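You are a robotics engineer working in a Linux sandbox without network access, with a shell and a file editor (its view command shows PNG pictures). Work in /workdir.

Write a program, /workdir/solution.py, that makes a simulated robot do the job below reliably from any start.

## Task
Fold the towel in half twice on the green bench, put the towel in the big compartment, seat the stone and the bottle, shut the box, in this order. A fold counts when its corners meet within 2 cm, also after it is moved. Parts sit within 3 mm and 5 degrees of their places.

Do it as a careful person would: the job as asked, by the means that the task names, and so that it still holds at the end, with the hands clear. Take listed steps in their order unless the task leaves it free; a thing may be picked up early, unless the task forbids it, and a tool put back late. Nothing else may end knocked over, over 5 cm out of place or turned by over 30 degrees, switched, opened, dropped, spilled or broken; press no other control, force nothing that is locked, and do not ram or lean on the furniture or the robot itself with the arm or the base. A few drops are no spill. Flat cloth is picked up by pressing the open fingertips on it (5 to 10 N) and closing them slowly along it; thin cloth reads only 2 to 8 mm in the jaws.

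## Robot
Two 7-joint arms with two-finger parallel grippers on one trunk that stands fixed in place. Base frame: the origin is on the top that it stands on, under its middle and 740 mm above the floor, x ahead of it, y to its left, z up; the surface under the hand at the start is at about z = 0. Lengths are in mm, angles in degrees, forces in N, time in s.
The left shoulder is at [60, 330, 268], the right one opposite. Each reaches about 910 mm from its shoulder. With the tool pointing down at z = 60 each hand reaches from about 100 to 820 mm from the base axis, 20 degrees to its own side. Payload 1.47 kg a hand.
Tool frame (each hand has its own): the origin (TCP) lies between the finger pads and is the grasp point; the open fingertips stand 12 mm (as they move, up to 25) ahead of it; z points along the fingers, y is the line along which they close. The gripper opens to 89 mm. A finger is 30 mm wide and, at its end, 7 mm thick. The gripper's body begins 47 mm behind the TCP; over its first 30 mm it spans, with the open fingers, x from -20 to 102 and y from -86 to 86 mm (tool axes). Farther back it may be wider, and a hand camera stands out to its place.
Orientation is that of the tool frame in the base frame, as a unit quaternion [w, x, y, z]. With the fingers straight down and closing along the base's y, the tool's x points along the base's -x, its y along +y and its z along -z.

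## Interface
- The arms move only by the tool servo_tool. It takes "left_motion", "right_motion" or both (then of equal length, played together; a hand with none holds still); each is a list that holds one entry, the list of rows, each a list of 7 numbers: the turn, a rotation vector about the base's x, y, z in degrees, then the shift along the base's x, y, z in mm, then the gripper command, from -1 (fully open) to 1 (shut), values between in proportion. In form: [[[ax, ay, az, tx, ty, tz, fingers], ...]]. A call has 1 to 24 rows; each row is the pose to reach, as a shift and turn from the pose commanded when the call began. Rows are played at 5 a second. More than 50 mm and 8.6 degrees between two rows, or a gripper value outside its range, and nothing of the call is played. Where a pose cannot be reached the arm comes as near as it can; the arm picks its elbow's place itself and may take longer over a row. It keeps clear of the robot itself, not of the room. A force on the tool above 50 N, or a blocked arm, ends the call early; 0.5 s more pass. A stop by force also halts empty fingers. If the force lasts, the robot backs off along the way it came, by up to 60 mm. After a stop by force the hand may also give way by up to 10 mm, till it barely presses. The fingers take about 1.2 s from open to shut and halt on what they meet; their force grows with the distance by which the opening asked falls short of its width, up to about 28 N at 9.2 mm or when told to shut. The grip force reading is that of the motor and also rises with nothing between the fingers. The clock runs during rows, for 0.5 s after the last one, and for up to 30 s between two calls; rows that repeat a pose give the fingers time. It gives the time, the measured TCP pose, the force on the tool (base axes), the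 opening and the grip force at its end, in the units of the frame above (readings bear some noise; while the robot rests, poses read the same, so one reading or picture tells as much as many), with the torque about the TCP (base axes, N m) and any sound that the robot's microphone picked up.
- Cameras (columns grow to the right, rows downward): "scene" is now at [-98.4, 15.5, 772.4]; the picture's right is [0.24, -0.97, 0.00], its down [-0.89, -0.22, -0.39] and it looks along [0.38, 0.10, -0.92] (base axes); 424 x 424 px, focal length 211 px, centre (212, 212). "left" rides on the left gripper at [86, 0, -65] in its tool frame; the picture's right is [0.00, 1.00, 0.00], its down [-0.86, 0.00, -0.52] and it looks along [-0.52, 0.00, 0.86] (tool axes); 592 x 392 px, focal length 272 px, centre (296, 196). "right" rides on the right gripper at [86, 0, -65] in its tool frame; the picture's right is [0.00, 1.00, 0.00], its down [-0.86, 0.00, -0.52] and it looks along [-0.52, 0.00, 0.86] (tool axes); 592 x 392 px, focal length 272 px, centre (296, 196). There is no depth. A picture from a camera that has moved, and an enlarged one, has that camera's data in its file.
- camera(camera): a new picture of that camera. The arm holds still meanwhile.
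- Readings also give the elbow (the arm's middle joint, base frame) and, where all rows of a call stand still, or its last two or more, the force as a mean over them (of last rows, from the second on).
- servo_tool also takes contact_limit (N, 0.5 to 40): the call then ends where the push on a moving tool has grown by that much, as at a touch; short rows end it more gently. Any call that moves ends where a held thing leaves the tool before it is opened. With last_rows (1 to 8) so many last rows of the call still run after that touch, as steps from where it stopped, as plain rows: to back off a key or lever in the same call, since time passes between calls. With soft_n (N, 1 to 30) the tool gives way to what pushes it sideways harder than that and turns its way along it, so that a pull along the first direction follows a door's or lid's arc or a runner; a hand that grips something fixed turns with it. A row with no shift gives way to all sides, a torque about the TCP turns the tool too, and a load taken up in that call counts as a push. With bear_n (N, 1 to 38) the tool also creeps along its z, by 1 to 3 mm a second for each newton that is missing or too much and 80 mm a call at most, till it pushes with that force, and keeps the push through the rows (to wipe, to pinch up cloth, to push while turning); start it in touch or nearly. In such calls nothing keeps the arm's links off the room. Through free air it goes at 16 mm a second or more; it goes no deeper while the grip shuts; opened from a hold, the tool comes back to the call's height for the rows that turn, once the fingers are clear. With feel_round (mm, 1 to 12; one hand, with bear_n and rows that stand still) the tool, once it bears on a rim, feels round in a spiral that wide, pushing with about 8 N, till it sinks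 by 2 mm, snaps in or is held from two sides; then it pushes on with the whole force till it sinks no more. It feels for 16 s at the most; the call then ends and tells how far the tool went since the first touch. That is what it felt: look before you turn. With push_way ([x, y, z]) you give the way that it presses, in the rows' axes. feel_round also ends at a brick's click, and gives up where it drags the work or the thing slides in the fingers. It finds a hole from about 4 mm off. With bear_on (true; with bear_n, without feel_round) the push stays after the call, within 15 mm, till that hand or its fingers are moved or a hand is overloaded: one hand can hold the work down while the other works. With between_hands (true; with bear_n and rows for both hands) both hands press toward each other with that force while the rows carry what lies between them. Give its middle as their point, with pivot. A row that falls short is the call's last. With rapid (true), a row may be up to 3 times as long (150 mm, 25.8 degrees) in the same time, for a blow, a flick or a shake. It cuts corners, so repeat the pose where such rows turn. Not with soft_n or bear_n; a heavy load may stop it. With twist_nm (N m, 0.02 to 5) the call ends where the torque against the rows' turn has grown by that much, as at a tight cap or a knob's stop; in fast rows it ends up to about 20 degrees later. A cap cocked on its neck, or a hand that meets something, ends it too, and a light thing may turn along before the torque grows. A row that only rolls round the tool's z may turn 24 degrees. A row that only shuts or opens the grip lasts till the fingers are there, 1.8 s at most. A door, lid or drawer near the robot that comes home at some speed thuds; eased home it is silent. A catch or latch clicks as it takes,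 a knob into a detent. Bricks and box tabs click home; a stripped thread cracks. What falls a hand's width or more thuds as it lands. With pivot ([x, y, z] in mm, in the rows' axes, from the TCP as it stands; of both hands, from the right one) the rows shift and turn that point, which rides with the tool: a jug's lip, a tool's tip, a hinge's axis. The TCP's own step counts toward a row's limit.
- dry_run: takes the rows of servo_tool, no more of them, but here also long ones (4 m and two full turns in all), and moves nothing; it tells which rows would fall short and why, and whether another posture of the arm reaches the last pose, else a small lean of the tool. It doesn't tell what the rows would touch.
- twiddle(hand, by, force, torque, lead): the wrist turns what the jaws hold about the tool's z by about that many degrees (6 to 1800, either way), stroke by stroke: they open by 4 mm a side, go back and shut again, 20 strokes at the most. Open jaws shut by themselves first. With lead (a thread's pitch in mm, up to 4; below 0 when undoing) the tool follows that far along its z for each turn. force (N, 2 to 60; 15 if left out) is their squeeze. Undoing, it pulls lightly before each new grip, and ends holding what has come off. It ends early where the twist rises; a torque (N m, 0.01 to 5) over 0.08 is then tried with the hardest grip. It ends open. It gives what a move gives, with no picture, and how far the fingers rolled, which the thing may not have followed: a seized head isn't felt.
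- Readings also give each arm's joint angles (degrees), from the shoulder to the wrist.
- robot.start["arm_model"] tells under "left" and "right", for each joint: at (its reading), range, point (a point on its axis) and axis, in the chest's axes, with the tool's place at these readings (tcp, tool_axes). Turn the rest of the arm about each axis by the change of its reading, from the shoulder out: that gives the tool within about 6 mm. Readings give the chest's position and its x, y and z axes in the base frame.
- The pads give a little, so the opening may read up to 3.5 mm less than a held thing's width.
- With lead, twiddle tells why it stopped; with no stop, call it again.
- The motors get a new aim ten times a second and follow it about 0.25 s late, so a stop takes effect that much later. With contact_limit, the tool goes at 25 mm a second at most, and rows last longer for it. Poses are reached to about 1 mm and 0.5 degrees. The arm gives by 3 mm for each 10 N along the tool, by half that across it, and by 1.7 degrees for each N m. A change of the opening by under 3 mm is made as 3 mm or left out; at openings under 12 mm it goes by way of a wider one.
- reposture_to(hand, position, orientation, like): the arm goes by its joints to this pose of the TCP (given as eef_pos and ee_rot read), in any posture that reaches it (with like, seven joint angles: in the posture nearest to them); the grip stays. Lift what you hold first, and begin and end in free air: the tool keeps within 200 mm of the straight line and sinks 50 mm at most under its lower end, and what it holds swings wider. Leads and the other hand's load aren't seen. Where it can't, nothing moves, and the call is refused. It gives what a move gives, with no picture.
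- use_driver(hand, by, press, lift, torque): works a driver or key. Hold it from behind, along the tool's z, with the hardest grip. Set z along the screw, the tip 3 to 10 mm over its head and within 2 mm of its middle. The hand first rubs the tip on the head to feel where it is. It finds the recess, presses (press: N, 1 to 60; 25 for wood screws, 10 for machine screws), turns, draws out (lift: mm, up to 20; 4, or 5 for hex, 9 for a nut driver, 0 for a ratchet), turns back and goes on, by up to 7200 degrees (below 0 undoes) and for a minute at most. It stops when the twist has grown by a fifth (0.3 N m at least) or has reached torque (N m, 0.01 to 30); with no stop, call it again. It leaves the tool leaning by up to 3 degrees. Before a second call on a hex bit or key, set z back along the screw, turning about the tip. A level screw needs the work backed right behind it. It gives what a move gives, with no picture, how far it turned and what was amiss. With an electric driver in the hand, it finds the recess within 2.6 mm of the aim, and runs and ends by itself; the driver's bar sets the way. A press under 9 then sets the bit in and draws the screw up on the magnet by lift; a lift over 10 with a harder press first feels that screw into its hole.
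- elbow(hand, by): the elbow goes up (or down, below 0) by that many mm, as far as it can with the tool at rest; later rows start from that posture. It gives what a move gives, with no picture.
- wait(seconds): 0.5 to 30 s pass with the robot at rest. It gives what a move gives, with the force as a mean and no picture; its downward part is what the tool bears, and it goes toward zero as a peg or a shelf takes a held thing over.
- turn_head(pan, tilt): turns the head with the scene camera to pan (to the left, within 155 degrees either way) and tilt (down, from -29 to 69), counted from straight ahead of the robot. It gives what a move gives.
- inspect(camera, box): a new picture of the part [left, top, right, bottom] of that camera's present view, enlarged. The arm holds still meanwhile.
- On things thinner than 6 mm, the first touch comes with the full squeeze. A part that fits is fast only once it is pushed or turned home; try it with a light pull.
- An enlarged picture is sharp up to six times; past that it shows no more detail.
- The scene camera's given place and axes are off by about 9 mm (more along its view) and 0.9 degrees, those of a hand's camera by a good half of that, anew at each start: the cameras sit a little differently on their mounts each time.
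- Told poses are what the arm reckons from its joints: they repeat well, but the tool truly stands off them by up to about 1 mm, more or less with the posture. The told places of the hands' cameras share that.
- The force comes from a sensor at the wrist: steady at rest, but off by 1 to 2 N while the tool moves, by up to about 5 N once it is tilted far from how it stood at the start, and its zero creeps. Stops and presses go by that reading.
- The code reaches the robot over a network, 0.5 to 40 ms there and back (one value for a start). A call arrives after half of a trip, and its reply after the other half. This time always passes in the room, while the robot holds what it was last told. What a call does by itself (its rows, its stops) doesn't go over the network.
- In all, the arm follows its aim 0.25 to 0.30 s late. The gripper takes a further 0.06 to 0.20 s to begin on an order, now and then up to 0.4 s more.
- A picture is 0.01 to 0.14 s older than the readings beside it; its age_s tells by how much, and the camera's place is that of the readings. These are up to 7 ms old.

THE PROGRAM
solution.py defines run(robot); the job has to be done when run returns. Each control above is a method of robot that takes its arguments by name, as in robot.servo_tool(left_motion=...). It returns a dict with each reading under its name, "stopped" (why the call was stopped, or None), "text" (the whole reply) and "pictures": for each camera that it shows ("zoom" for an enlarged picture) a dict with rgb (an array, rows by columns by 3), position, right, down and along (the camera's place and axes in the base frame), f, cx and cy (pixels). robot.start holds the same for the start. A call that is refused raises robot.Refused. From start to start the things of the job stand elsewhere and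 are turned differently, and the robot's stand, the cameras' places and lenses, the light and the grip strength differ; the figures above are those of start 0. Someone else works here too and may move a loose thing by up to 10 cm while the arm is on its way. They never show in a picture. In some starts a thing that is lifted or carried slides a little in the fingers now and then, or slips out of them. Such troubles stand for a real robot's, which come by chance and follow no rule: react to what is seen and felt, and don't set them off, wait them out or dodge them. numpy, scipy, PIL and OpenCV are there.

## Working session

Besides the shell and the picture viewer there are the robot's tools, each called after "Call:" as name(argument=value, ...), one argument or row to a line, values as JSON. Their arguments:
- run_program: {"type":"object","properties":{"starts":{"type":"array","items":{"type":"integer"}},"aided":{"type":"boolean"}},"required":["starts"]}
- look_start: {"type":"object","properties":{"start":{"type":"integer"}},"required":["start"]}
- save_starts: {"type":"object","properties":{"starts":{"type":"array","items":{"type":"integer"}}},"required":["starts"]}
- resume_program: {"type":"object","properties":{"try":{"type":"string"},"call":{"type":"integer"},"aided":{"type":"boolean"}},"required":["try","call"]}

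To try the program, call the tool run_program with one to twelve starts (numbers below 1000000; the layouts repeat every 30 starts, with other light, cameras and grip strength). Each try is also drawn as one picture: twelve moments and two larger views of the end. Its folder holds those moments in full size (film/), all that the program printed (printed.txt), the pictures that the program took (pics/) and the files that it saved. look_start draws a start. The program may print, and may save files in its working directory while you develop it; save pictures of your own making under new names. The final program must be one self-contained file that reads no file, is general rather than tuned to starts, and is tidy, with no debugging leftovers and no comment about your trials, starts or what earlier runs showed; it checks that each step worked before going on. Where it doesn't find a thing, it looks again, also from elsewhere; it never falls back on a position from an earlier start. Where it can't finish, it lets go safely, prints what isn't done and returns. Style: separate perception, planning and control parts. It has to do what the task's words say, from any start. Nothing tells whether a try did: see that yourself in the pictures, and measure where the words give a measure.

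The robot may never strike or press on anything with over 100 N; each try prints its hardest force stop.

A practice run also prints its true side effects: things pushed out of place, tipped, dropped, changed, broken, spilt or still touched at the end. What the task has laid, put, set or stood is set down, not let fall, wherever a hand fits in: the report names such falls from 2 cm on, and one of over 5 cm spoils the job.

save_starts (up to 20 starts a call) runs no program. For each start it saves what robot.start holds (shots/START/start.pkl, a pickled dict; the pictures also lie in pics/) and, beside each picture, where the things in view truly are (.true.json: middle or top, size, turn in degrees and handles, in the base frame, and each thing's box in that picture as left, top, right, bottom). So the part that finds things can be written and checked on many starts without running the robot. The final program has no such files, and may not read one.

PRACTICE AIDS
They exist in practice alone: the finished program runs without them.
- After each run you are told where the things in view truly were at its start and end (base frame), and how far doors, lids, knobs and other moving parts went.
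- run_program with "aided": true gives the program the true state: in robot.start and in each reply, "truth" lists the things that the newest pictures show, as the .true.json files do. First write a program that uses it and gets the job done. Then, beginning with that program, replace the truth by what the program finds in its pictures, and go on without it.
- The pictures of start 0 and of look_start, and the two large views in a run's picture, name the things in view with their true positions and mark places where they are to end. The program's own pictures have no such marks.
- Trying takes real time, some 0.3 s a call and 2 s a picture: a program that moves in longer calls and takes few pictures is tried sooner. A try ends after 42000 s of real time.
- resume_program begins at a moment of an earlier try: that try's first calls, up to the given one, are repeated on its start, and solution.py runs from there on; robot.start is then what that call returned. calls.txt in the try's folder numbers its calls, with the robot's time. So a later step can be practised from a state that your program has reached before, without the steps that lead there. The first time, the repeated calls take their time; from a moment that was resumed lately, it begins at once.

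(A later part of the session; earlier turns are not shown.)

View /workdir/dev/m.png

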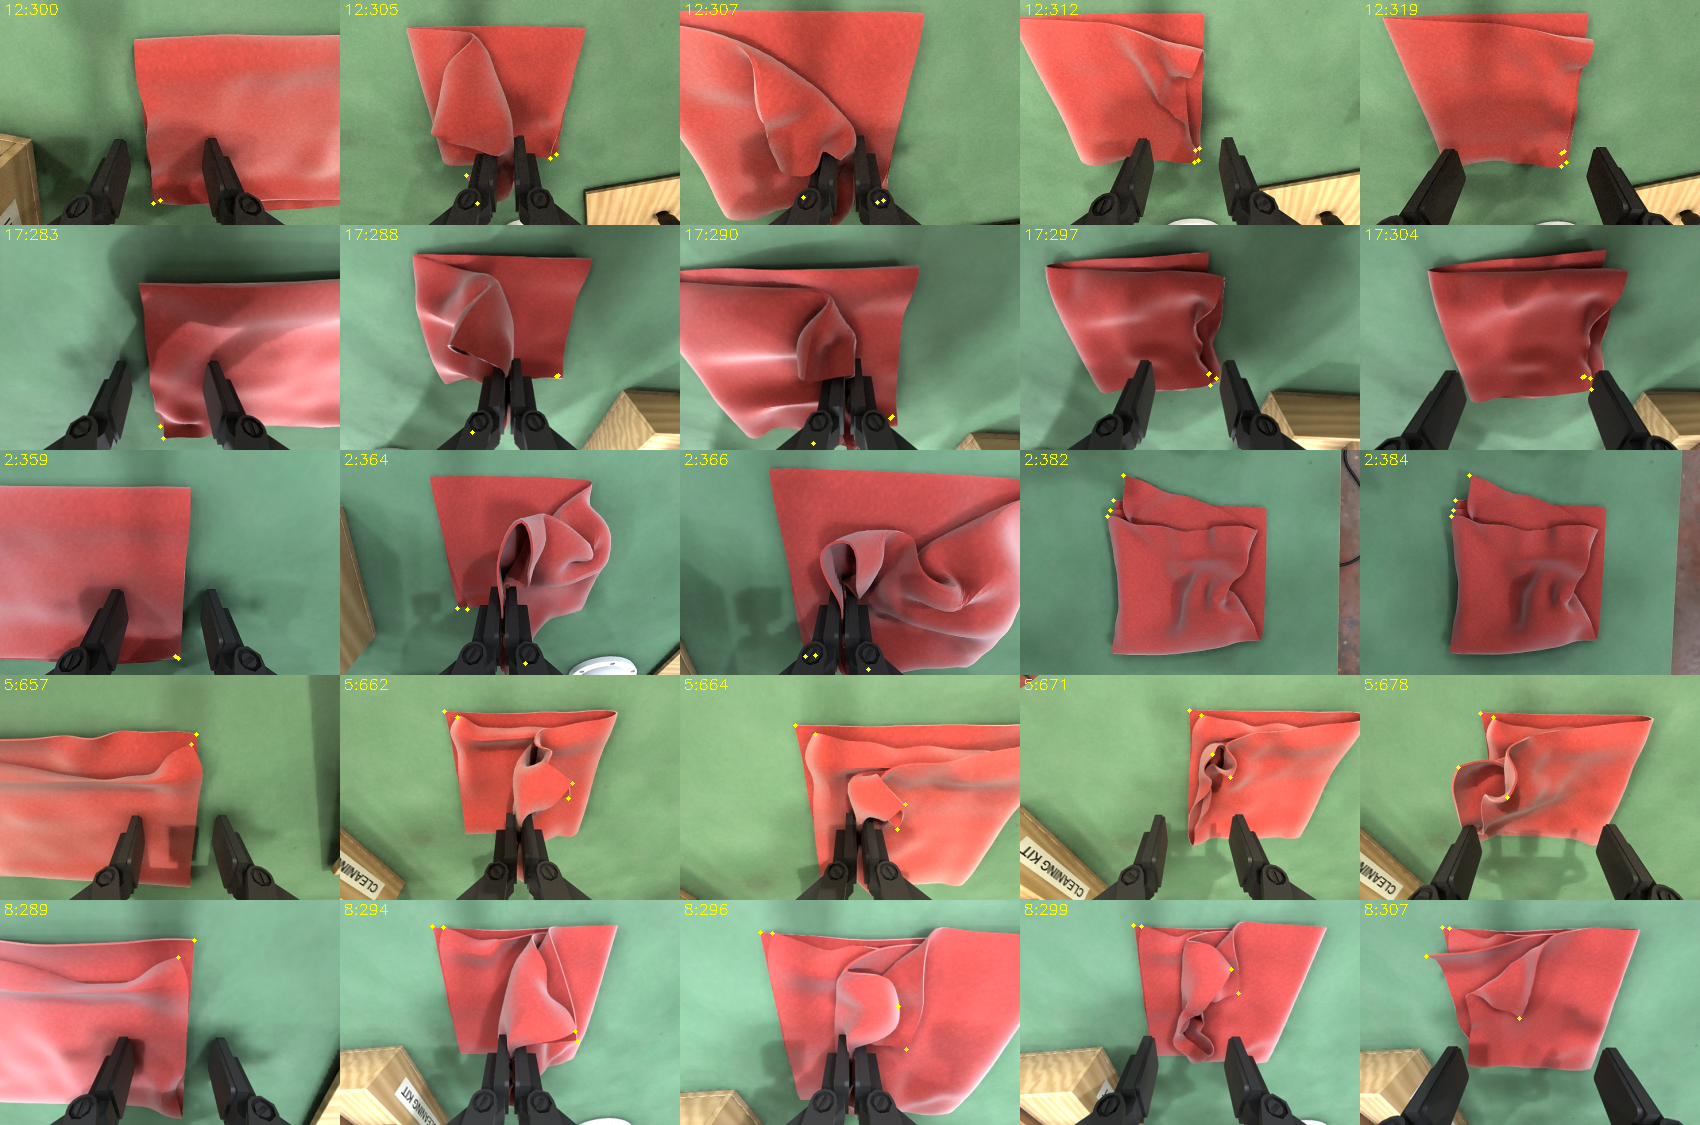

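```bash
cd /workdir && grep -n -A16 "kind='halve'" runs/093_start8/log.txt | cut -c1-330 | tail -18; sed -n 222,240p runs/093_start8/calls.txt | cut -c1-150; ls runs/093_start8/s*.pkl
```

```text
33-[233 462s] _choose -> (.,((right,[ -3.1 -14.5  -0.  153.7   0.   40.9 115.9]),(left,[-51.4  36.1  -0.   86.1   0.   57.8  46. ]))) cpu 3.9
34:[233 462s] COURSE Stroke(kind='halve', offsets=(100.0, -100.0), width=300.0, length=300.0) (Jaw(hand='right', side=1, lean=0.0), Jaw(hand='left', side=1, lean=0.0)) 11.18 [[396.0, -348.0, 151.0], [448.0, -156.0, 173.0]] [ 440. -220.  180.]
35-[243 496s] bitten [(2.7, 5.8), (2.4, 24.0)]
36-[246 502s] span 202.85
37-[249 506s] resting [(array([ 445.7, -368.8]), np.float64(0.84)), (array([442.2, -66.2]), np.float64(0.91))]
38-[249 506s] TOWEL aim open 0.55 top 101.0 [[91, 136, 86], [94, -140, 85], [2, -152, 1], [6, 150, 11]] dist [86, 93, 276, 301, 302, 303]
39-[267 530s] folded? [ 5.1 10.4] 0.99
40-[267 530s] TOWEL seen halve open 0.51 top 19.0 [[11, 143, 5], [-1, -141, 2], [0, -150, 1], [3, 151, 6]] dist [9, 11, 285, 292, 294, 301]
41-[275 536s] CLOSEUP halve [271, 273, 275, 269] [445.65057887057907, -367.4639871682989, 135.66113028043242]
42-[283 545s] CLOSEUP halve [279, 281, 283, 277] [442.18898563465945, -67.48395887929931, 225.66113028043242]
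43-[283 545s] _choose -> (.,((right,[ -5.1 -20.1  -0.  158.5   0.   41.6  -5.4]))) cpu 0.7
44-[283 545s] COURSE Stroke(kind='flip', offsets=(75.0,), width=150.0, length=np.float64(309.03254525093894)) (Jaw(hand='right', side=-1, lean=0.0),) 7.19 [[369.0, -358.0, 90.0]] [ 443.9 -371.8   90.3]
45-[290 556s] level 0.0 -0.08 6.7
46-[292 561s] bitten [(8.8, 22.5)]
47-[293 565s] span 0.0
48-[294 565s] flip shift [-2.5 -4.2  0. ]
49-[294 565s] TOWEL aim open 0.26 top 94.0 [[-107, 47, 82], [-11, 0, 2], [-1, 0, 1], [-108, 52, 85]] dist [5, 10, 107, 110, 116, 119]
50-[296 568s] LANDED 0.32 267.03
222 453.3 s reposture_to
223 454.1 s servo_tool
224 454.1 s camera
225 455.3 s reposture_to
226 455.3 s camera
227 457.1 s servo_tool
228 457.1 s inspect
229 459.7 s servo_tool
230 459.8 s inspect
231 461.6 s servo_tool
232 461.6 s inspect
233 469.6 s servo_tool
234 475.7 s reposture_to
235 477.9 s reposture_to
236 480.4 s reposture_to
237 481.9 s servo_tool
238 483.5 s servo_tool
239 485.7 s servo_tool
240 485.7 s camera
runs/093_start8/s047.pkl
runs/093_start8/s073.pkl
runs/093_start8/s126.pkl
runs/093_start8/s177.pkl
runs/093_start8/s210.pkl
runs/093_start8/s233.pkl
runs/093_start8/s267.pkl
runs/093_start8/s328.pkl
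runs/093_start8/s366.pkl
```

```bash
cd /workdir/dev && python3 seen.py 093_start8:267 093_start2:337 093_start12:255 093_start17:241 093_start12:338 093_start17:323 h
```

```text
(no output)
```

View /workdir/dev/m.png

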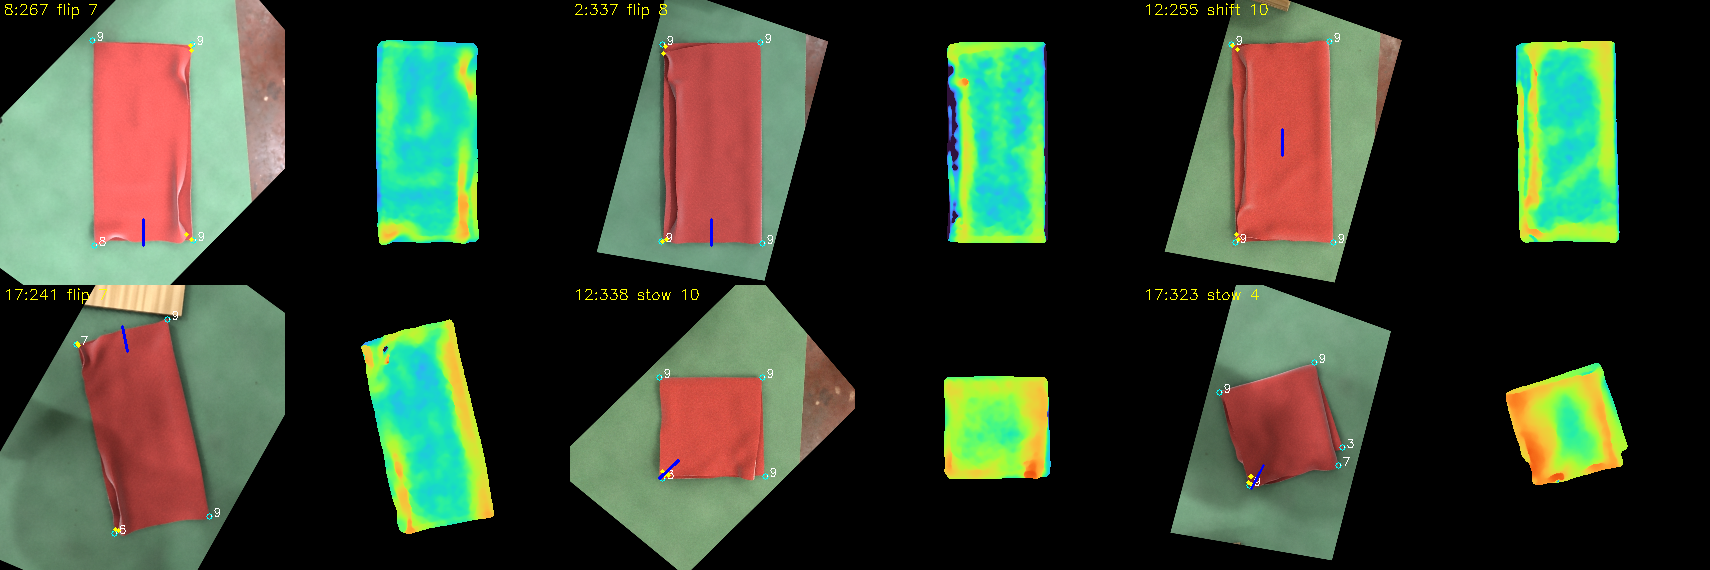

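```bash
cd /workdir && sed -n 288,302p src/g_strokes.py && cat > dev/e21.py <<'EOF'
def flip2(place, f, hold, V):
    arms = place.arms; st, L, side = hold.station, hold.stroke.length, hold.stroke.side; off = side * V.get('off', 75.)
    bite = placed(hold.bites[0], V.get('deep', 0.), off - side * 75.)
    def S(a, z, t=0., s=None): return np.r_[placed(st if s is None else s, a, off), z, t][None]
    tilt, zl, gap = V.get('tilt', 0.), V.get('zl', 8.), V.get('gap', 35.)
    ang = np.linspace(0, np.pi, 21); keys = list(zip(34 + (L - 34 - gap) * (1 - np.cos(ang)) / 2, 8 + V.get('H', 105) * np.sin(ang) ** V.get('pw', 1.4), tilt * np.clip((ang / np.pi - 0.4) / 0.35, 0, 1)))
    way = [S(*k) for k in keys]; room = place.room.without('towel'); out = []
    for jaw in [Jaw(h, s) for h in HANDS for s in (1, -1)]:
        q = upright_posture(jaw.hand, jaw.pose(way[0][0]))
        if not np.isnan(q).any(): m = way_margin((jaw,), {jaw.hand: q}, way[::2], room); out.append((min(m, 10) + (20 if m > 0 and jaw.side * side == V.get('cs', -1) else 0), jaw))
    m, jaw = max(out, key=lambda o: o[0]); hand = jaw.hand; f.stance = (jaw,); print(jaw.hand, jaw.side * side, round(m), end=' ')
    rub = Rub(V.get('W', 55.), 0., V.get('dr', 0.35), V.get('h', 2.), 8.); fr = bite[None]
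    over(place, f, fr, rub.first); idle = f._touch(fr, rub); f._rub(fr, f._level(fr, rub, idle)); f._play([f.state] * 3); print('w', arms.width(hand), end=' ')
    f._glide(way[:16], 32., settle=2)
    tips = f._see(hand).square_corner(*hold.stroke.tips(st)); st = placed(np.r_[tips[:2], st[2]], -L); along = L - gap; end = placed(st, L)
    f._glide([S(along - 15, zl + 28, tilt), S(along, zl, tilt)], 14., settle=1)
    for _ in range(2):
        e = f._see(hand).edge_ahead(placed(st, along, off, 180.), 60.); print('gap', round(-e), end=' ')
        if -e - gap < 3: break
        along += min(-e - gap, 20.) * V.get('gain', 1.2); f._glide([S(along - 3, zl + 14, tilt), S(along, zl, tilt)], 14., settle=1)
    snap(place, hand, None, 'landed'); tw('landed', end)
    f._release(V.get('rel', 50.), V.get('rd', 0.)); f._glide([S(L - 70, 80.)], 20.); snap(place, hand, None, 'rel'); tw('rel', end)
    T = f._see(hand); tips = T.square_corner(tips)
    for a, c, t, h in V.get('wipes', []):
        rub = replace(WIPE, heel=h); fr = placed(np.r_[tips[:2], st[2]], -a, side * c, -side * t)[None]
        f._glide([rub.state(fr, 14., 70.)], 30.); f._play([f.state], [14.]); f._touch(fr, rub); f._rub(fr, rub); f._glide([np.c_[f.state[:, :3], [80.], [0.]]], 20.); snap(place, hand, None, 'wipe'); tw('wipe', end)
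    return tips
def run(robot):
  try:
    V = pop_variant(); print(V)
    place, _ = restore(robot, '093_start8/s233.pkl'); arms = place.arms
    f = mk(place, (Jaw('right', 1), Jaw('left', 1))); st = np.array([443.9, -217.5, 180.66])
    for h in HANDS: arms.opening[h] = 0.
    f.state = widened(HALVE.state(np.array([440., -220, 180]), 110., 85.), 200.85)
    def S(a, z, t): s = widened(HALVE.state(st, a, z), 200.85); s[:, 4] = t; return s
    a, z, t = V.get('hl', (31., 7., 0.))
    f._glide([S(a + 15, z + 28, t), S(a, z, t)], 14., settle=1); f._release(V.get('hrel', 60.), V.get('hrd', -0.5)); snap(place, 'right', None, 'halve'); tw('halve', st)
    for a, c in V.get('pats', []):
        rub = Rub(V.get('pw0', 14.), 0., 0., 0., 3.); fr = widened(HALVE.state(st, a, 0.), 2 * c)[:, :3]
        f._glide([rub.state(fr, rub.first, 60.)], 30.); f._play([f.state], [rub.first]); f._touch(fr, rub); f._play([f.state] * 3, bear_n=3.); f._glide([f._at_height(70.)], 30.); snap(place, 'right', None, 'pat'); tw('pat', st)
    f.let_go()
    if V.get('flip', 1):
        T = place.towel = Towel([place.look_at(at_height(HALVE.middle(st), 0.), 450.)], place.bench)
        hold = [h for h in folded_holds(T, HALVE, st) if h.stroke.side == V.get('end', 1)][0]
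        flip2(place, f, hold, V)
  except Exception: print(traceback.format_exc()[-400:])
EOF
python3 - <<'EOF'
import sys; sys.path.insert(0,'/workdir/dev')
from lib import *
for side in (1,-1):
    p=Jaw('left',side).pose(np.array([0,0,0,0,30.])); print(p.point)
EOF
```

```text
def glide(states, step):
    """Closely spaced states of the jaws through the given ones; two jaws turn about their middle."""
    rows = []
    for start, goal in zip(states, states[1:]):
        turned = (goal - start)[:, 2].mean()
        middles = start[:, :2].mean(0), goal[:, :2].mean(0)
        spokes = start[:, :2] - middles[0], (goal[:, :2] - middles[1]) @ turn(2, turned)[:2, :2]
        length = norm((goal - start)[:, [0, 1, 3]].mean(0)) + abs(np.radians(turned)) * norm(spokes).max() + norm(spokes[1] - spokes[0]).max()
        for part in np.linspace(0, 1, int(max(length / step, norm((goal - start)[:, [2, 4]]).max() / 7)) + 2)[1:]:
            state = start + (goal - start) * part
            state[:, :2] = state[:, :2].mean(0) + (spokes[0] + (spokes[1] - spokes[0]) * part) @ turn(2, -turned * part)[:2, :2]
            rows.append(state)
    return np.array(rows)
[-1.22431184e+01 -7.49674788e-16  2.12057031e+01]
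[-1.22431184e+01  7.49674788e-16  2.12057031e+01]
```

```bash
cd /workdir && cat dev/ed.py && python3 - <<'EOF'
import sys; sys.path.insert(0,'/workdir/dev')
p='/workdir/src/j_folder.py'; s=open(p).read()
s=s.replace("""        self._play([np.c_[placed(self.state, drift * width), self.state[:, 3:]] for width in openings], openings)
""","""        rise = np.abs(np.sin(np.radians(self.state[:, 4:]))) * (0.5, 0.0)
        self._play([np.c_[placed(self.state, drift * width), self.state[:, 3:] + rise * width] for width in openings], openings)
""")
open(p,'w').write(s)
EOF
echo '[{"hl":[36,9,-30],"tilt":-35,"zl":10,"rd":0.3,"wipes":[[85,45,0,6]]},{"hl":[31,18,-30],"off":52,"rd":0.3,"wipes":[[85,45,0,6]]}]' > dev/queue.json; python3 dev/build.py dev/tail.py dev/res.py dev/side.py dev/e10.py dev/e21.py; python3 dev/chk.py
```

```text
def sub(path, old, new):
    path='/workdir/src/'+path if '/' not in path else path
    s=open(path).read(); assert s.count(old)==1, (path, old[:60], s.count(old)); open(path,'w').write(s.replace(old,new))
def between(path, start, end, new):
    path='/workdir/src/'+path if '/' not in path else path
    s=open(path).read(); assert s.count(start)==1,(path,start,s.count(start)); i=s.index(start); j=s.index(end,i+1) if end else len(s)
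    open(path,'w').write(s[:i]+new+s[j:])
```

Call:
resume_program(
  try="093_start8",
  call=249,
  aided=true,
)

```text
start 8: the program ran to its end; ended at 567 s after 35 calls; force stops 0; side effects: none; picture: runs/097_start8/film.png
truly, at the start (base frame, mm): towel middle [220.0, -145.0, 15.0], its own corners [[241.0, -145.0, 1.0], [281.0, -96.0, 4.0], [270.0, -136.0, 23.0], [138.0, -231.0, 1.0]], 28% lying open; green bench top [175.0, -183.0, 0.0], turned 95.0 degrees; big compartment top [188.0, 89.0, 6.0], turned 7.0 degrees; cleaning kit box middle [184.0, 120.0, 31.0], turned 7.0 degrees; oilstone middle [387.0, -29.0, 13.0], turned -171.0 degrees; dropper bottle middle [503.0, -595.0, 23.0], turned -45.0 degrees; kit box lid middle [301.0, -436.0, 20.0], turned 86.0 degrees
truly, at the end (base frame, mm): towel middle [368.0, -128.0, 5.0], its own corners [[432.0, -61.0, 10.0], [444.0, -55.0, 3.0], [447.0, -54.0, 1.0], [434.0, -67.0, 9.0]], 27% lying open; green bench top [175.0, -183.0, 0.0], turned 95.0 degrees; big compartment top [187.0, 95.0, 6.0], turned 7.0 degrees; cleaning kit box middle [183.0, 125.0, 31.0], turned 7.0 degrees; oilstone middle [133.0, -650.0, 13.0], turned -127.0 degrees; dropper bottle middle [503.0, -595.0, 23.0], turned -45.0 degrees; kit box lid middle [330.0, -588.0, 20.0], turned 101.0 degrees
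{'hl': [36, 9, -30], 'tilt': -35, 'zl': 10, 'rd': 0.3, 'wipes': [[85, 45, 0, 6]]}
halve top 22 [[7,147,1],[12,-136,6],[0,-138,1],[15,167,2]] 22 305
right -1 30 w 3.1 gap 37 landed top 43 [[-11,34,16],[-1,11,8],[1,-1,1],[-19,17,15]] 18 40
rel top 34 [[26,33,9],[31,10,7],[33,-1,1],[15,17,19]] 22 35
wipe top 34 [[22,11,10],[28,-1,3],[29,-4,1],[16,8,9]] 6 20
```

View /workdir/runs/097_start8/strip.png

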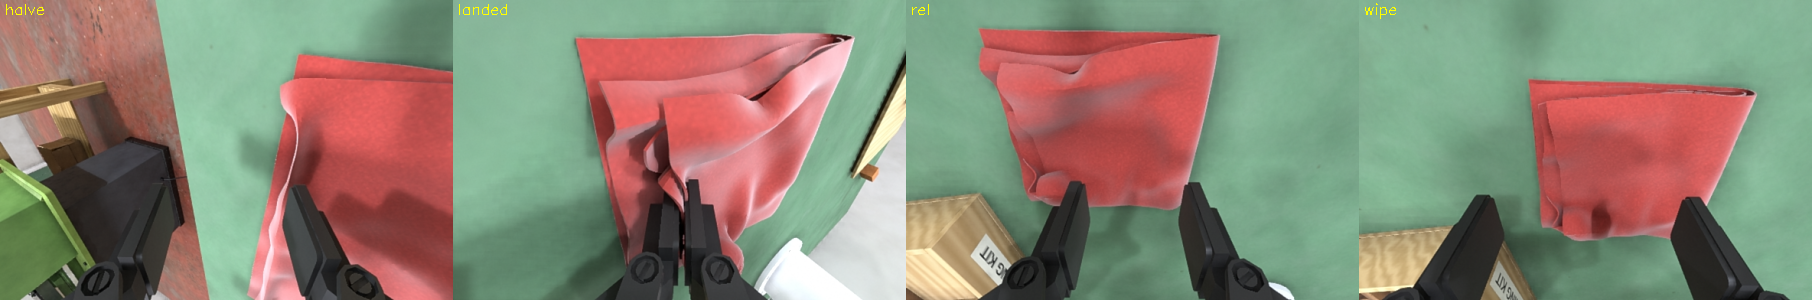

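```bash
cd /workdir && echo '[{"tilt":-35,"zl":10,"rd":0.3,"wipes":[[85,45,0,6]]},{"hl":[31,18,0],"pats":[[24,100]],"tilt":-35,"zl":10,"rd":0.0,"off":62,"W":62,"deep":3,"wipes":[[70,70,45,6]]}]' > dev/queue.json
```

```text
(no output)
```

Call:
resume_program(
  try="093_start8",
  call=249,
  aided=true,
)

```text
start 8: the program ran to its end; ended at 567 s after 35 calls; force stops 0; side effects: none; picture: runs/098_start8/film.png
truly, at the start (base frame, mm): towel middle [220.0, -145.0, 15.0], its own corners [[241.0, -145.0, 1.0], [281.0, -96.0, 4.0], [270.0, -136.0, 23.0], [138.0, -231.0, 1.0]], 28% lying open; green bench top [175.0, -183.0, 0.0], turned 95.0 degrees; big compartment top [188.0, 89.0, 6.0], turned 7.0 degrees; cleaning kit box middle [184.0, 120.0, 31.0], turned 7.0 degrees; oilstone middle [387.0, -29.0, 13.0], turned -171.0 degrees; dropper bottle middle [503.0, -595.0, 23.0], turned -45.0 degrees; kit box lid middle [301.0, -436.0, 20.0], turned 86.0 degrees
truly, at the end (base frame, mm): towel middle [374.0, -144.0, 6.0], its own corners [[413.0, -73.0, 32.0], [441.0, -55.0, 4.0], [445.0, -56.0, 1.0], [437.0, -213.0, 2.0]], 31% lying open; green bench top [175.0, -183.0, 0.0], turned 95.0 degrees; big compartment top [187.0, 95.0, 6.0], turned 7.0 degrees; cleaning kit box middle [183.0, 125.0, 31.0], turned 7.0 degrees; oilstone middle [133.0, -650.0, 13.0], turned -127.0 degrees; dropper bottle middle [503.0, -595.0, 23.0], turned -45.0 degrees; kit box lid middle [330.0, -588.0, 20.0], turned 101.0 degrees
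{'tilt': -35, 'zl': 10, 'rd': 0.3, 'wipes': [[85, 45, 0, 6]]}
halve top 21 [[4,150,1],[12,-136,3],[-1,-137,1],[16,167,4]] 21 304
right -1 30 w 11.6 gap 37 landed top 46 [[-72,40,44],[0,12,5],[1,-1,1],[-147,-9,1]] 86 148
rel top 40 [[-53,36,28],[29,14,6],[31,1,1],[-128,2,1]] 87 159
wipe top 34 [[10,29,32],[29,2,4],[28,-2,1],[-129,1,2]] 43 158
```

Call:
resume_program(
  try="093_start8",
  call=249,
  aided=true,
)

```text
start 8: the program ran to its end; ended at 577 s after 44 calls; force stops 0; side effects: none; picture: runs/099_start8/film.png
truly, at the start (base frame, mm): towel middle [220.0, -145.0, 15.0], its own corners [[241.0, -145.0, 1.0], [281.0, -96.0, 4.0], [270.0, -136.0, 23.0], [138.0, -231.0, 1.0]], 28% lying open; green bench top [175.0, -183.0, 0.0], turned 95.0 degrees; big compartment top [188.0, 89.0, 6.0], turned 7.0 degrees; cleaning kit box middle [184.0, 120.0, 31.0], turned 7.0 degrees; oilstone middle [387.0, -29.0, 13.0], turned -171.0 degrees; dropper bottle middle [503.0, -595.0, 23.0], turned -45.0 degrees; kit box lid middle [301.0, -436.0, 20.0], turned 86.0 degrees
truly, at the end (base frame, mm): towel middle [371.0, -141.0, 5.0], its own corners [[434.0, -47.0, 12.0], [442.0, -76.0, 3.0], [445.0, -77.0, 1.0], [420.0, -71.0, 10.0]], 27% lying open; green bench top [175.0, -183.0, 0.0], turned 95.0 degrees; big compartment top [187.0, 95.0, 6.0], turned 7.0 degrees; cleaning kit box middle [183.0, 125.0, 31.0], turned 7.0 degrees; oilstone middle [133.0, -650.0, 13.0], turned -127.0 degrees; dropper bottle middle [503.0, -595.0, 23.0], turned -45.0 degrees; kit box lid middle [330.0, -588.0, 20.0], turned 101.0 degrees
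{'hl': [31, 18, 0], 'pats': [[24, 100]], 'tilt': -35, 'zl': 10, 'rd': 0.0, 'off': 62, 'W': 62, 'deep': 3, 'wipes': [[70, 70, 45, 6]]}
halve top 20 [[2,151,1],[7,-140,5],[0,-137,1],[16,167,3]] 21 307
pat top 20 [[2,152,1],[6,-140,3],[0,-138,1],[16,167,4]] 21 307
right -1 30 w 3.1 gap 30 landed top 41 [[-26,37,41],[-5,1,2],[-6,-3,1],[-35,39,36]] 10 62
rel top 35 [[28,9,29],[15,1,3],[14,-3,1],[16,26,17]] 24 34
wipe top 32 [[43,7,12],[14,-1,3],[13,-4,1],[18,21,10]] 24 34
```

```bash
cd /workdir; cat dev/cat.py; python3 dev/cat.py 2
```

```text
import sys,cv2,numpy as np,glob
ims=[cv2.imread(glob.glob(f'/workdir/runs/{r}_start*/strip.png')[0]) for r in sys.argv[1:]]
w=max(i.shape[1] for i in ims); im=np.vstack([np.pad(i,((0,0),(0,w-i.shape[1]),(0,0))) for i in ims])
k=min(1,1400/im.shape[0],1500/im.shape[1]); cv2.imwrite('/workdir/dev/m.png',cv2.resize(im,None,fx=k,fy=k,interpolation=cv2.INTER_AREA))Traceback (most recent call last):
  File "/workdir/dev/cat.py", line 2, in <module>
    ims=[cv2.imread(glob.glob(f'/workdir/runs/{r}_start*/strip.png')[0]) for r in sys.argv[1:]]
                    ~~~~~~~~~~~~~~~~~~~~~~~~~~~~~~~~~~~~~~~~~~~~~~~~^^^
IndexError: list index out of range
```

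```bash
cd /workdir && python3 dev/cat.py 098 099; grep -E "STOP|TEXT" runs/098_start8/log.txt | cut -c1-200
```

```text
(no output)
```

View /workdir/dev/m.png

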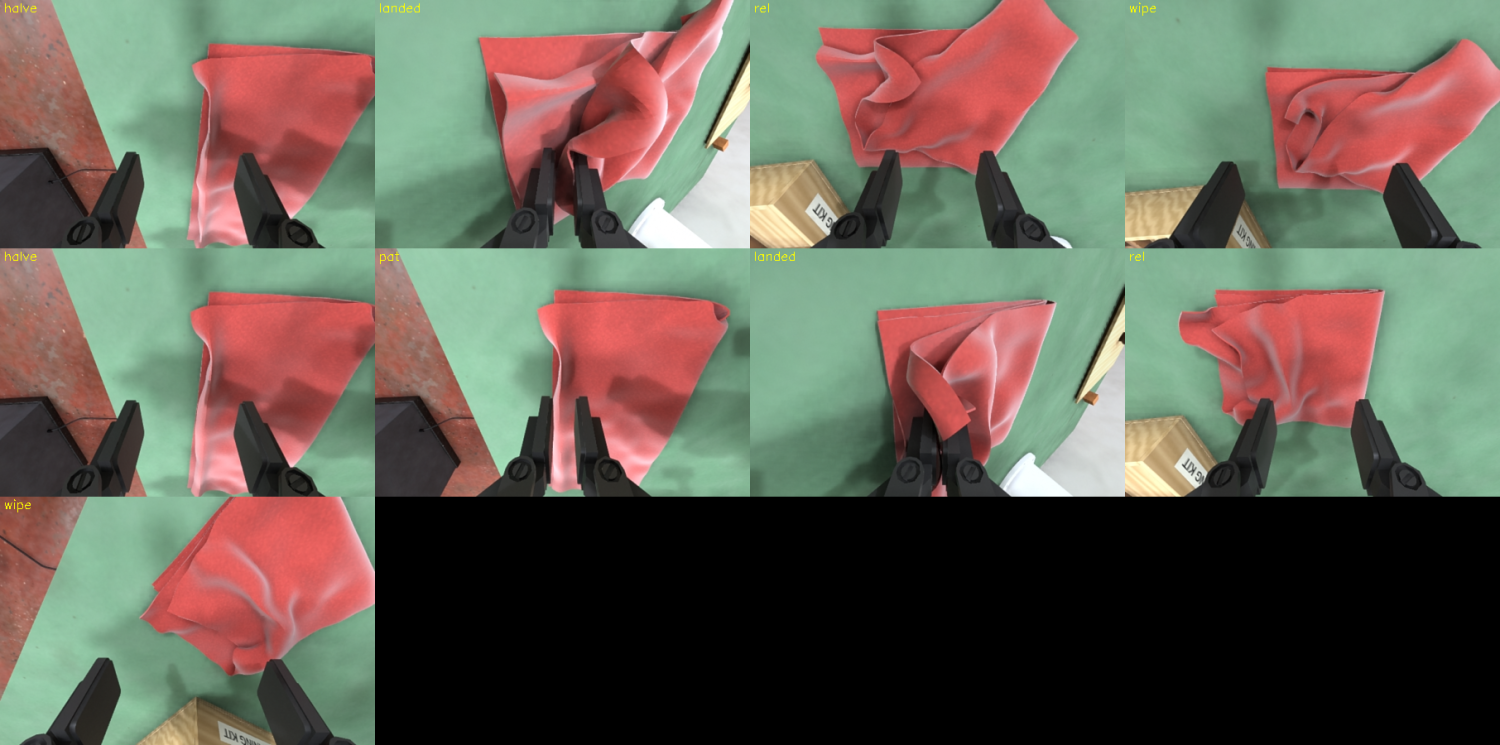

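```bash
cd /workdir && python3 - <<'EOF'
import sys; sys.path.insert(0,'/workdir/dev')
from ed import *
sub('/workdir/dev/e21.py',"    def S(a, z, t): s =","""    left, right = (f._see(hand).corner_near(tips[:2], tips[2], 75.0) for hand, tips in zip(f.hands, HALVE.tips(st)))
    st = np.r_[(left.point + right.point) / 2, st[2] + wrap(heading(left_of(right.point - left.point)) - st[2])]
    def S(a, z, t): s =""")
sub('/workdir/dev/e21.py',"V = pop_variant(); print(V)","V = pop_variant()")
EOF
echo '[{"hl":[36,9,-30],"tilt":-35,"zl":10,"rd":0.3,"wipes":[[85,45,0,6]]},{"hl":[31,18,0],"tilt":-35,"zl":22,"rd":0.0,"end":-1,"wipes":[[85,45,0,6]]},{"hl":[40,20,-30],"tilt":-45,"zl":22,"rd":0.3,"gap":32,"wipes":[[85,45,0,6]]}]' > dev/queue.json;  python3 dev/build.py dev/tail.py dev/res.py dev/side.py dev/e10.py dev/e21.py
```

```text
(no output)
```

Call:
resume_program(
  try="093_start8",
  call=249,
  aided=true,
)

```text
start 8: the program ran to its end; ended at 536 s after 15 calls; force stops 0; side effects: none; picture: runs/100_start8/film.png
truly, at the start (base frame, mm): towel middle [220.0, -145.0, 15.0], its own corners [[241.0, -145.0, 1.0], [281.0, -96.0, 4.0], [270.0, -136.0, 23.0], [138.0, -231.0, 1.0]], 28% lying open; green bench top [175.0, -183.0, 0.0], turned 95.0 degrees; big compartment top [188.0, 89.0, 6.0], turned 7.0 degrees; cleaning kit box middle [184.0, 120.0, 31.0], turned 7.0 degrees; oilstone middle [387.0, -29.0, 13.0], turned -171.0 degrees; dropper bottle middle [503.0, -595.0, 23.0], turned -45.0 degrees; kit box lid middle [301.0, -436.0, 20.0], turned 86.0 degrees
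truly, at the end (base frame, mm): towel middle [361.0, -232.0, 4.0], its own corners [[427.0, -378.0, 3.0], [431.0, -95.0, 6.0], [442.0, -81.0, 1.0], [428.0, -385.0, 1.0]], 50% lying open; green bench top [175.0, -183.0, 0.0], turned 95.0 degrees; big compartment top [187.0, 95.0, 6.0], turned 7.0 degrees; cleaning kit box middle [183.0, 125.0, 31.0], turned 7.0 degrees; dropper bottle middle [503.0, -595.0, 23.0], turned -45.0 degrees; kit box lid middle [330.0, -588.0, 20.0], turned 101.0 degrees
halve top 27 [[1,146,3],[10,-137,6],[0,-151,1],[-1,153,1]] 18 304
amera(target, distance, avoid)
  File "solution.py", line 1944, in _aim_camera
    self.rest(other(hand))
    ~~~~~~~~~^^^^^^^^^^^^^
  File "solution.py", line 1920, in rest
    self.go(hand, resting_posture(hand))
    ~~~~~~~^^^^^^^^^^^^^^^^^^^^^^^^^^^^^
  File "solution.py", line 1893, in go
    raise Trouble(f"no clear way for the {hand} arm")
<run_path>.Trouble: no clear way for the right arm
```

Call:
resume_program(
  try="093_start8",
  call=249,
  aided=true,
)

```text
start 8: the program ran to its end; ended at 565 s after 37 calls; force stops 0; side effects: none; picture: runs/101_start8/film.png
truly, at the start (base frame, mm): towel middle [220.0, -145.0, 15.0], its own corners [[241.0, -145.0, 1.0], [281.0, -96.0, 4.0], [270.0, -136.0, 23.0], [138.0, -231.0, 1.0]], 28% lying open; green bench top [175.0, -183.0, 0.0], turned 95.0 degrees; big compartment top [188.0, 89.0, 6.0], turned 7.0 degrees; cleaning kit box middle [184.0, 120.0, 31.0], turned 7.0 degrees; oilstone middle [387.0, -29.0, 13.0], turned -171.0 degrees; dropper bottle middle [503.0, -595.0, 23.0], turned -45.0 degrees; kit box lid middle [301.0, -436.0, 20.0], turned 86.0 degrees
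truly, at the end (base frame, mm): towel middle [360.0, -309.0, 6.0], its own corners [[429.0, -384.0, 2.0], [395.0, -373.0, 5.0], [424.0, -384.0, 4.0], [432.0, -382.0, 1.0]], 26% lying open; green bench top [175.0, -183.0, 0.0], turned 95.0 degrees; big compartment top [187.0, 95.0, 6.0], turned 7.0 degrees; cleaning kit box middle [183.0, 125.0, 31.0], turned 7.0 degrees; oilstone middle [133.0, -650.0, 13.0], turned -127.0 degrees; dropper bottle middle [503.0, -595.0, 23.0], turned -45.0 degrees; kit box lid middle [330.0, -588.0, 20.0], turned 101.0 degrees
halve top 28 [[2,152,4],[4,-139,7],[0,-151,1],[-3,153,3]] 14 304
right -1 30 w 3.1 gap 35 landed top 49 [[-4,-4,3],[-8,-38,4],[-43,-7,30],[-3,0,1]] 34 54
rel top 35 [[-4,-4,4],[-7,-37,4],[-6,-4,19],[-3,0,2]] 15 37
wipe top 29 [[2,-1,2],[-8,-35,5],[2,-6,4],[0,2,1]] 5 38
```

Call:
resume_program(
  try="093_start8",
  call=249,
  aided=true,
)

```text
start 8: the program ran to its end; ended at 568 s after 37 calls; force stops 0; side effects: none; picture: runs/102_start8/film.png
truly, at the start (base frame, mm): towel middle [220.0, -145.0, 15.0], its own corners [[241.0, -145.0, 1.0], [281.0, -96.0, 4.0], [270.0, -136.0, 23.0], [138.0, -231.0, 1.0]], 28% lying open; green bench top [175.0, -183.0, 0.0], turned 95.0 degrees; big compartment top [188.0, 89.0, 6.0], turned 7.0 degrees; cleaning kit box middle [184.0, 120.0, 31.0], turned 7.0 degrees; oilstone middle [387.0, -29.0, 13.0], turned -171.0 degrees; dropper bottle middle [503.0, -595.0, 23.0], turned -45.0 degrees; kit box lid middle [301.0, -436.0, 20.0], turned 86.0 degrees
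truly, at the end (base frame, mm): towel middle [364.0, -160.0, 6.0], its own corners [[419.0, -79.0, 16.0], [448.0, -115.0, 1.0], [446.0, -96.0, 1.0], [433.0, -94.0, 5.0]], 27% lying open; green bench top [175.0, -183.0, 0.0], turned 95.0 degrees; big compartment top [187.0, 95.0, 6.0], turned 7.0 degrees; cleaning kit box middle [183.0, 125.0, 31.0], turned 7.0 degrees; oilstone middle [133.0, -650.0, 13.0], turned -127.0 degrees; dropper bottle middle [503.0, -595.0, 23.0], turned -45.0 degrees; kit box lid middle [330.0, -588.0, 20.0], turned 101.0 degrees
halve top 28 [[3,152,4],[3,-138,3],[0,-151,1],[-3,153,2]] 14 304
right -1 30 w 3.1 gap 32 landed top 53 [[11,24,17],[-14,2,3],[0,1,1],[-14,17,13]] 18 36
rel top 24 [[13,17,7],[-14,2,3],[0,0,1],[-9,8,8]] 14 32
wipe top 25 [[8,21,16],[-27,-9,1],[-8,-7,1],[-6,7,5]] 19 49
```

```bash
cd /workdir; python3 dev/cat.py 100 101 102
```

```text
(no output)
```

View /workdir/dev/m.png

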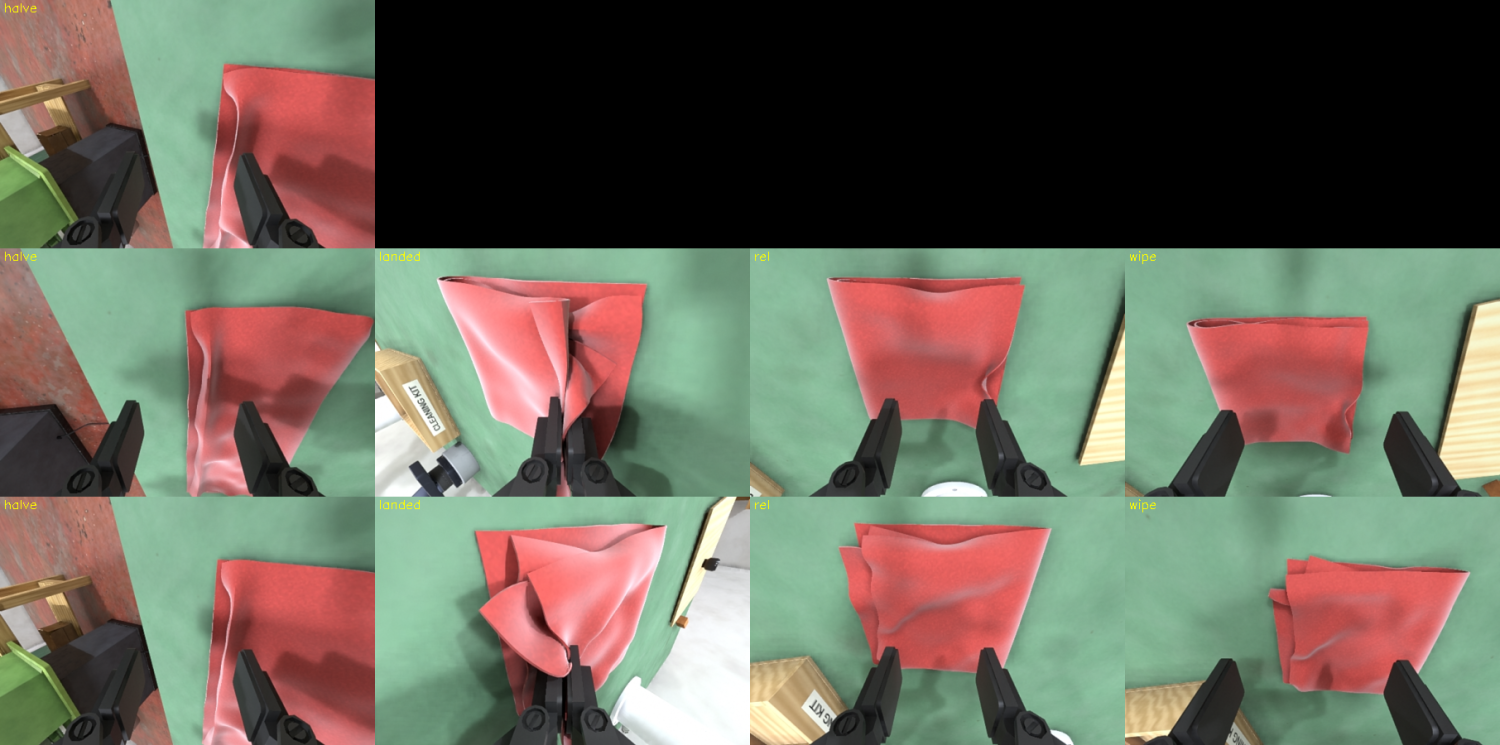

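```bash
cd /workdir && python3 - <<'EOF'
import sys; sys.path.insert(0,'/workdir/dev')
from ed import *
sub('/workdir/dev/e21.py',"snap(place, 'right', None, 'halve'); tw('halve', st)","f._glide([S(30., 90., 0.)], 30.); snap(place, 'right', None, 'halve'); snap(place, 'left', None, 'halve'); tw('halve', st)")
sub('/workdir/dev/res.py',"(-len(FILM) % 4)","(-len(FILM) % 4 * (len(FILM) > 4))")
open('/workdir/dev/cat.py','w').write('''import sys,cv2,numpy as np,glob
rs=sorted(glob.glob('/workdir/runs/*/strip.png'))[-int(sys.argv[1]):]
ims=[cv2.imread(r) for r in rs]; w=max(i.shape[1] for i in ims); h=max(i.shape[0] for i in ims)
if w<1000: ims=[np.pad(i,((0,h-i.shape[0]),(0,w-i.shape[1]),(0,0))) for i in ims]; ims=[np.hstack(ims[i:i+2]) for i in range(0,len(ims),2)]; w*=2
im=np.vstack([np.pad(i,((0,0),(0,w-i.shape[1]),(0,0))) for i in ims])
k=min(1,1200/im.shape[0],1300/im.shape[1]); cv2.imwrite('/workdir/dev/m.png',cv2.resize(im,None,fx=k,fy=k,interpolation=cv2.INTER_AREA))
''')
EOF
grep -E "TROUBLE|TEXT|STOP" runs/100_start8/log.txt | cut -c1-200 | head -12
echo '[{"hl":[31,38,0],"flip":0},{"hl":[36,38,30],"flip":0},{"hl":[42,55,30],"flip":0}]' > dev/queue.json;  python3 dev/build.py dev/tail.py dev/res.py dev/side.py dev/e10.py dev/e21.py
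```

```text
[10 526s] TROUBLE no clear way for the right arm
[10 526s] TROUBLE no clear way for the right arm
[10 526s] TROUBLE no clear way for the right arm
[11 529s] TROUBLE no clear way for the right arm
[12 531s] TROUBLE no clear way for the right arm
[13 533s] TROUBLE no clear way for the right arm
[14 534s] TROUBLE no clear way for the right arm
[15 536s] TROUBLE no clear way for the right arm
```

Call:
resume_program(
  try="093_start8",
  call=249,
  aided=true,
)

```text
start 8: the program ran to its end; ended at 521 s after 10 calls; force stops 0; side effects: none; picture: runs/103_start8/film.png
truly, at the start (base frame, mm): towel middle [220.0, -145.0, 15.0], its own corners [[241.0, -145.0, 1.0], [281.0, -96.0, 4.0], [270.0, -136.0, 23.0], [138.0, -231.0, 1.0]], 28% lying open; green bench top [175.0, -183.0, 0.0], turned 95.0 degrees; big compartment top [188.0, 89.0, 6.0], turned 7.0 degrees; cleaning kit box middle [184.0, 120.0, 31.0], turned 7.0 degrees; oilstone middle [387.0, -29.0, 13.0], turned -171.0 degrees; dropper bottle middle [503.0, -595.0, 23.0], turned -45.0 degrees; kit box lid middle [301.0, -436.0, 20.0], turned 86.0 degrees
truly, at the end (base frame, mm): towel middle [371.0, -234.0, 4.0], its own corners [[438.0, -386.0, 1.0], [464.0, -96.0, 2.0], [442.0, -81.0, 1.0], [430.0, -386.0, 2.0]], 50% lying open; green bench top [175.0, -183.0, 0.0], turned 95.0 degrees; big compartment top [187.0, 95.0, 6.0], turned 7.0 degrees; cleaning kit box middle [183.0, 125.0, 31.0], turned 7.0 degrees; dropper bottle middle [503.0, -595.0, 23.0], turned -45.0 degrees; kit box lid middle [330.0, -588.0, 20.0], turned 101.0 degrees
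halve top 21 [[-11,154,1],[-23,-137,2],[0,-151,1],[-3,154,2]] 27 305
```

Call:
resume_program(
  try="093_start8",
  call=249,
  aided=true,
)

```text
start 8: the program ran to its end; ended at 521 s after 10 calls; force stops 0; side effects: none; picture: runs/104_start8/film.png
truly, at the start (base frame, mm): towel middle [220.0, -145.0, 15.0], its own corners [[241.0, -145.0, 1.0], [281.0, -96.0, 4.0], [270.0, -136.0, 23.0], [138.0, -231.0, 1.0]], 28% lying open; green bench top [175.0, -183.0, 0.0], turned 95.0 degrees; big compartment top [188.0, 89.0, 6.0], turned 7.0 degrees; cleaning kit box middle [184.0, 120.0, 31.0], turned 7.0 degrees; oilstone middle [387.0, -29.0, 13.0], turned -171.0 degrees; dropper bottle middle [503.0, -595.0, 23.0], turned -45.0 degrees; kit box lid middle [301.0, -436.0, 20.0], turned 86.0 degrees
truly, at the end (base frame, mm): towel middle [364.0, -233.0, 4.0], its own corners [[429.0, -382.0, 3.0], [440.0, -94.0, 4.0], [442.0, -81.0, 1.0], [430.0, -385.0, 1.0]], 49% lying open; green bench top [175.0, -183.0, 0.0], turned 95.0 degrees; big compartment top [187.0, 95.0, 6.0], turned 7.0 degrees; cleaning kit box middle [183.0, 125.0, 31.0], turned 7.0 degrees; dropper bottle middle [503.0, -595.0, 23.0], turned -45.0 degrees; kit box lid middle [330.0, -588.0, 20.0], turned 101.0 degrees
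halve top 26 [[-1,150,3],[1,-138,4],[0,-151,1],[-3,153,1]] 13 304
```

Call:
resume_program(
  try="093_start8",
  call=249,
  aided=true,
)

```text
start 8: the program ran to its end; ended at 521 s after 10 calls; force stops 0; side effects: none; picture: runs/105_start8/film.png
truly, at the start (base frame, mm): towel middle [220.0, -145.0, 15.0], its own corners [[241.0, -145.0, 1.0], [281.0, -96.0, 4.0], [270.0, -136.0, 23.0], [138.0, -231.0, 1.0]], 28% lying open; green bench top [175.0, -183.0, 0.0], turned 95.0 degrees; big compartment top [188.0, 89.0, 6.0], turned 7.0 degrees; cleaning kit box middle [184.0, 120.0, 31.0], turned 7.0 degrees; oilstone middle [387.0, -29.0, 13.0], turned -171.0 degrees; dropper bottle middle [503.0, -595.0, 23.0], turned -45.0 degrees; kit box lid middle [301.0, -436.0, 20.0], turned 86.0 degrees
truly, at the end (base frame, mm): towel middle [371.0, -234.0, 4.0], its own corners [[434.0, -383.0, 1.0], [436.0, -95.0, 3.0], [442.0, -80.0, 1.0], [430.0, -385.0, 1.0]], 48% lying open; green bench top [175.0, -183.0, 0.0], turned 95.0 degrees; big compartment top [187.0, 95.0, 6.0], turned 7.0 degrees; cleaning kit box middle [183.0, 125.0, 31.0], turned 7.0 degrees; dropper bottle middle [503.0, -595.0, 23.0], turned -45.0 degrees; kit box lid middle [330.0, -588.0, 20.0], turned 101.0 degrees
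halve top 21 [[-6,151,1],[5,-137,3],[0,-152,1],[-3,153,1]] 16 305
```

```bash
cd /workdir; python3 dev/cat.py 3
```

```text
(no output)
```

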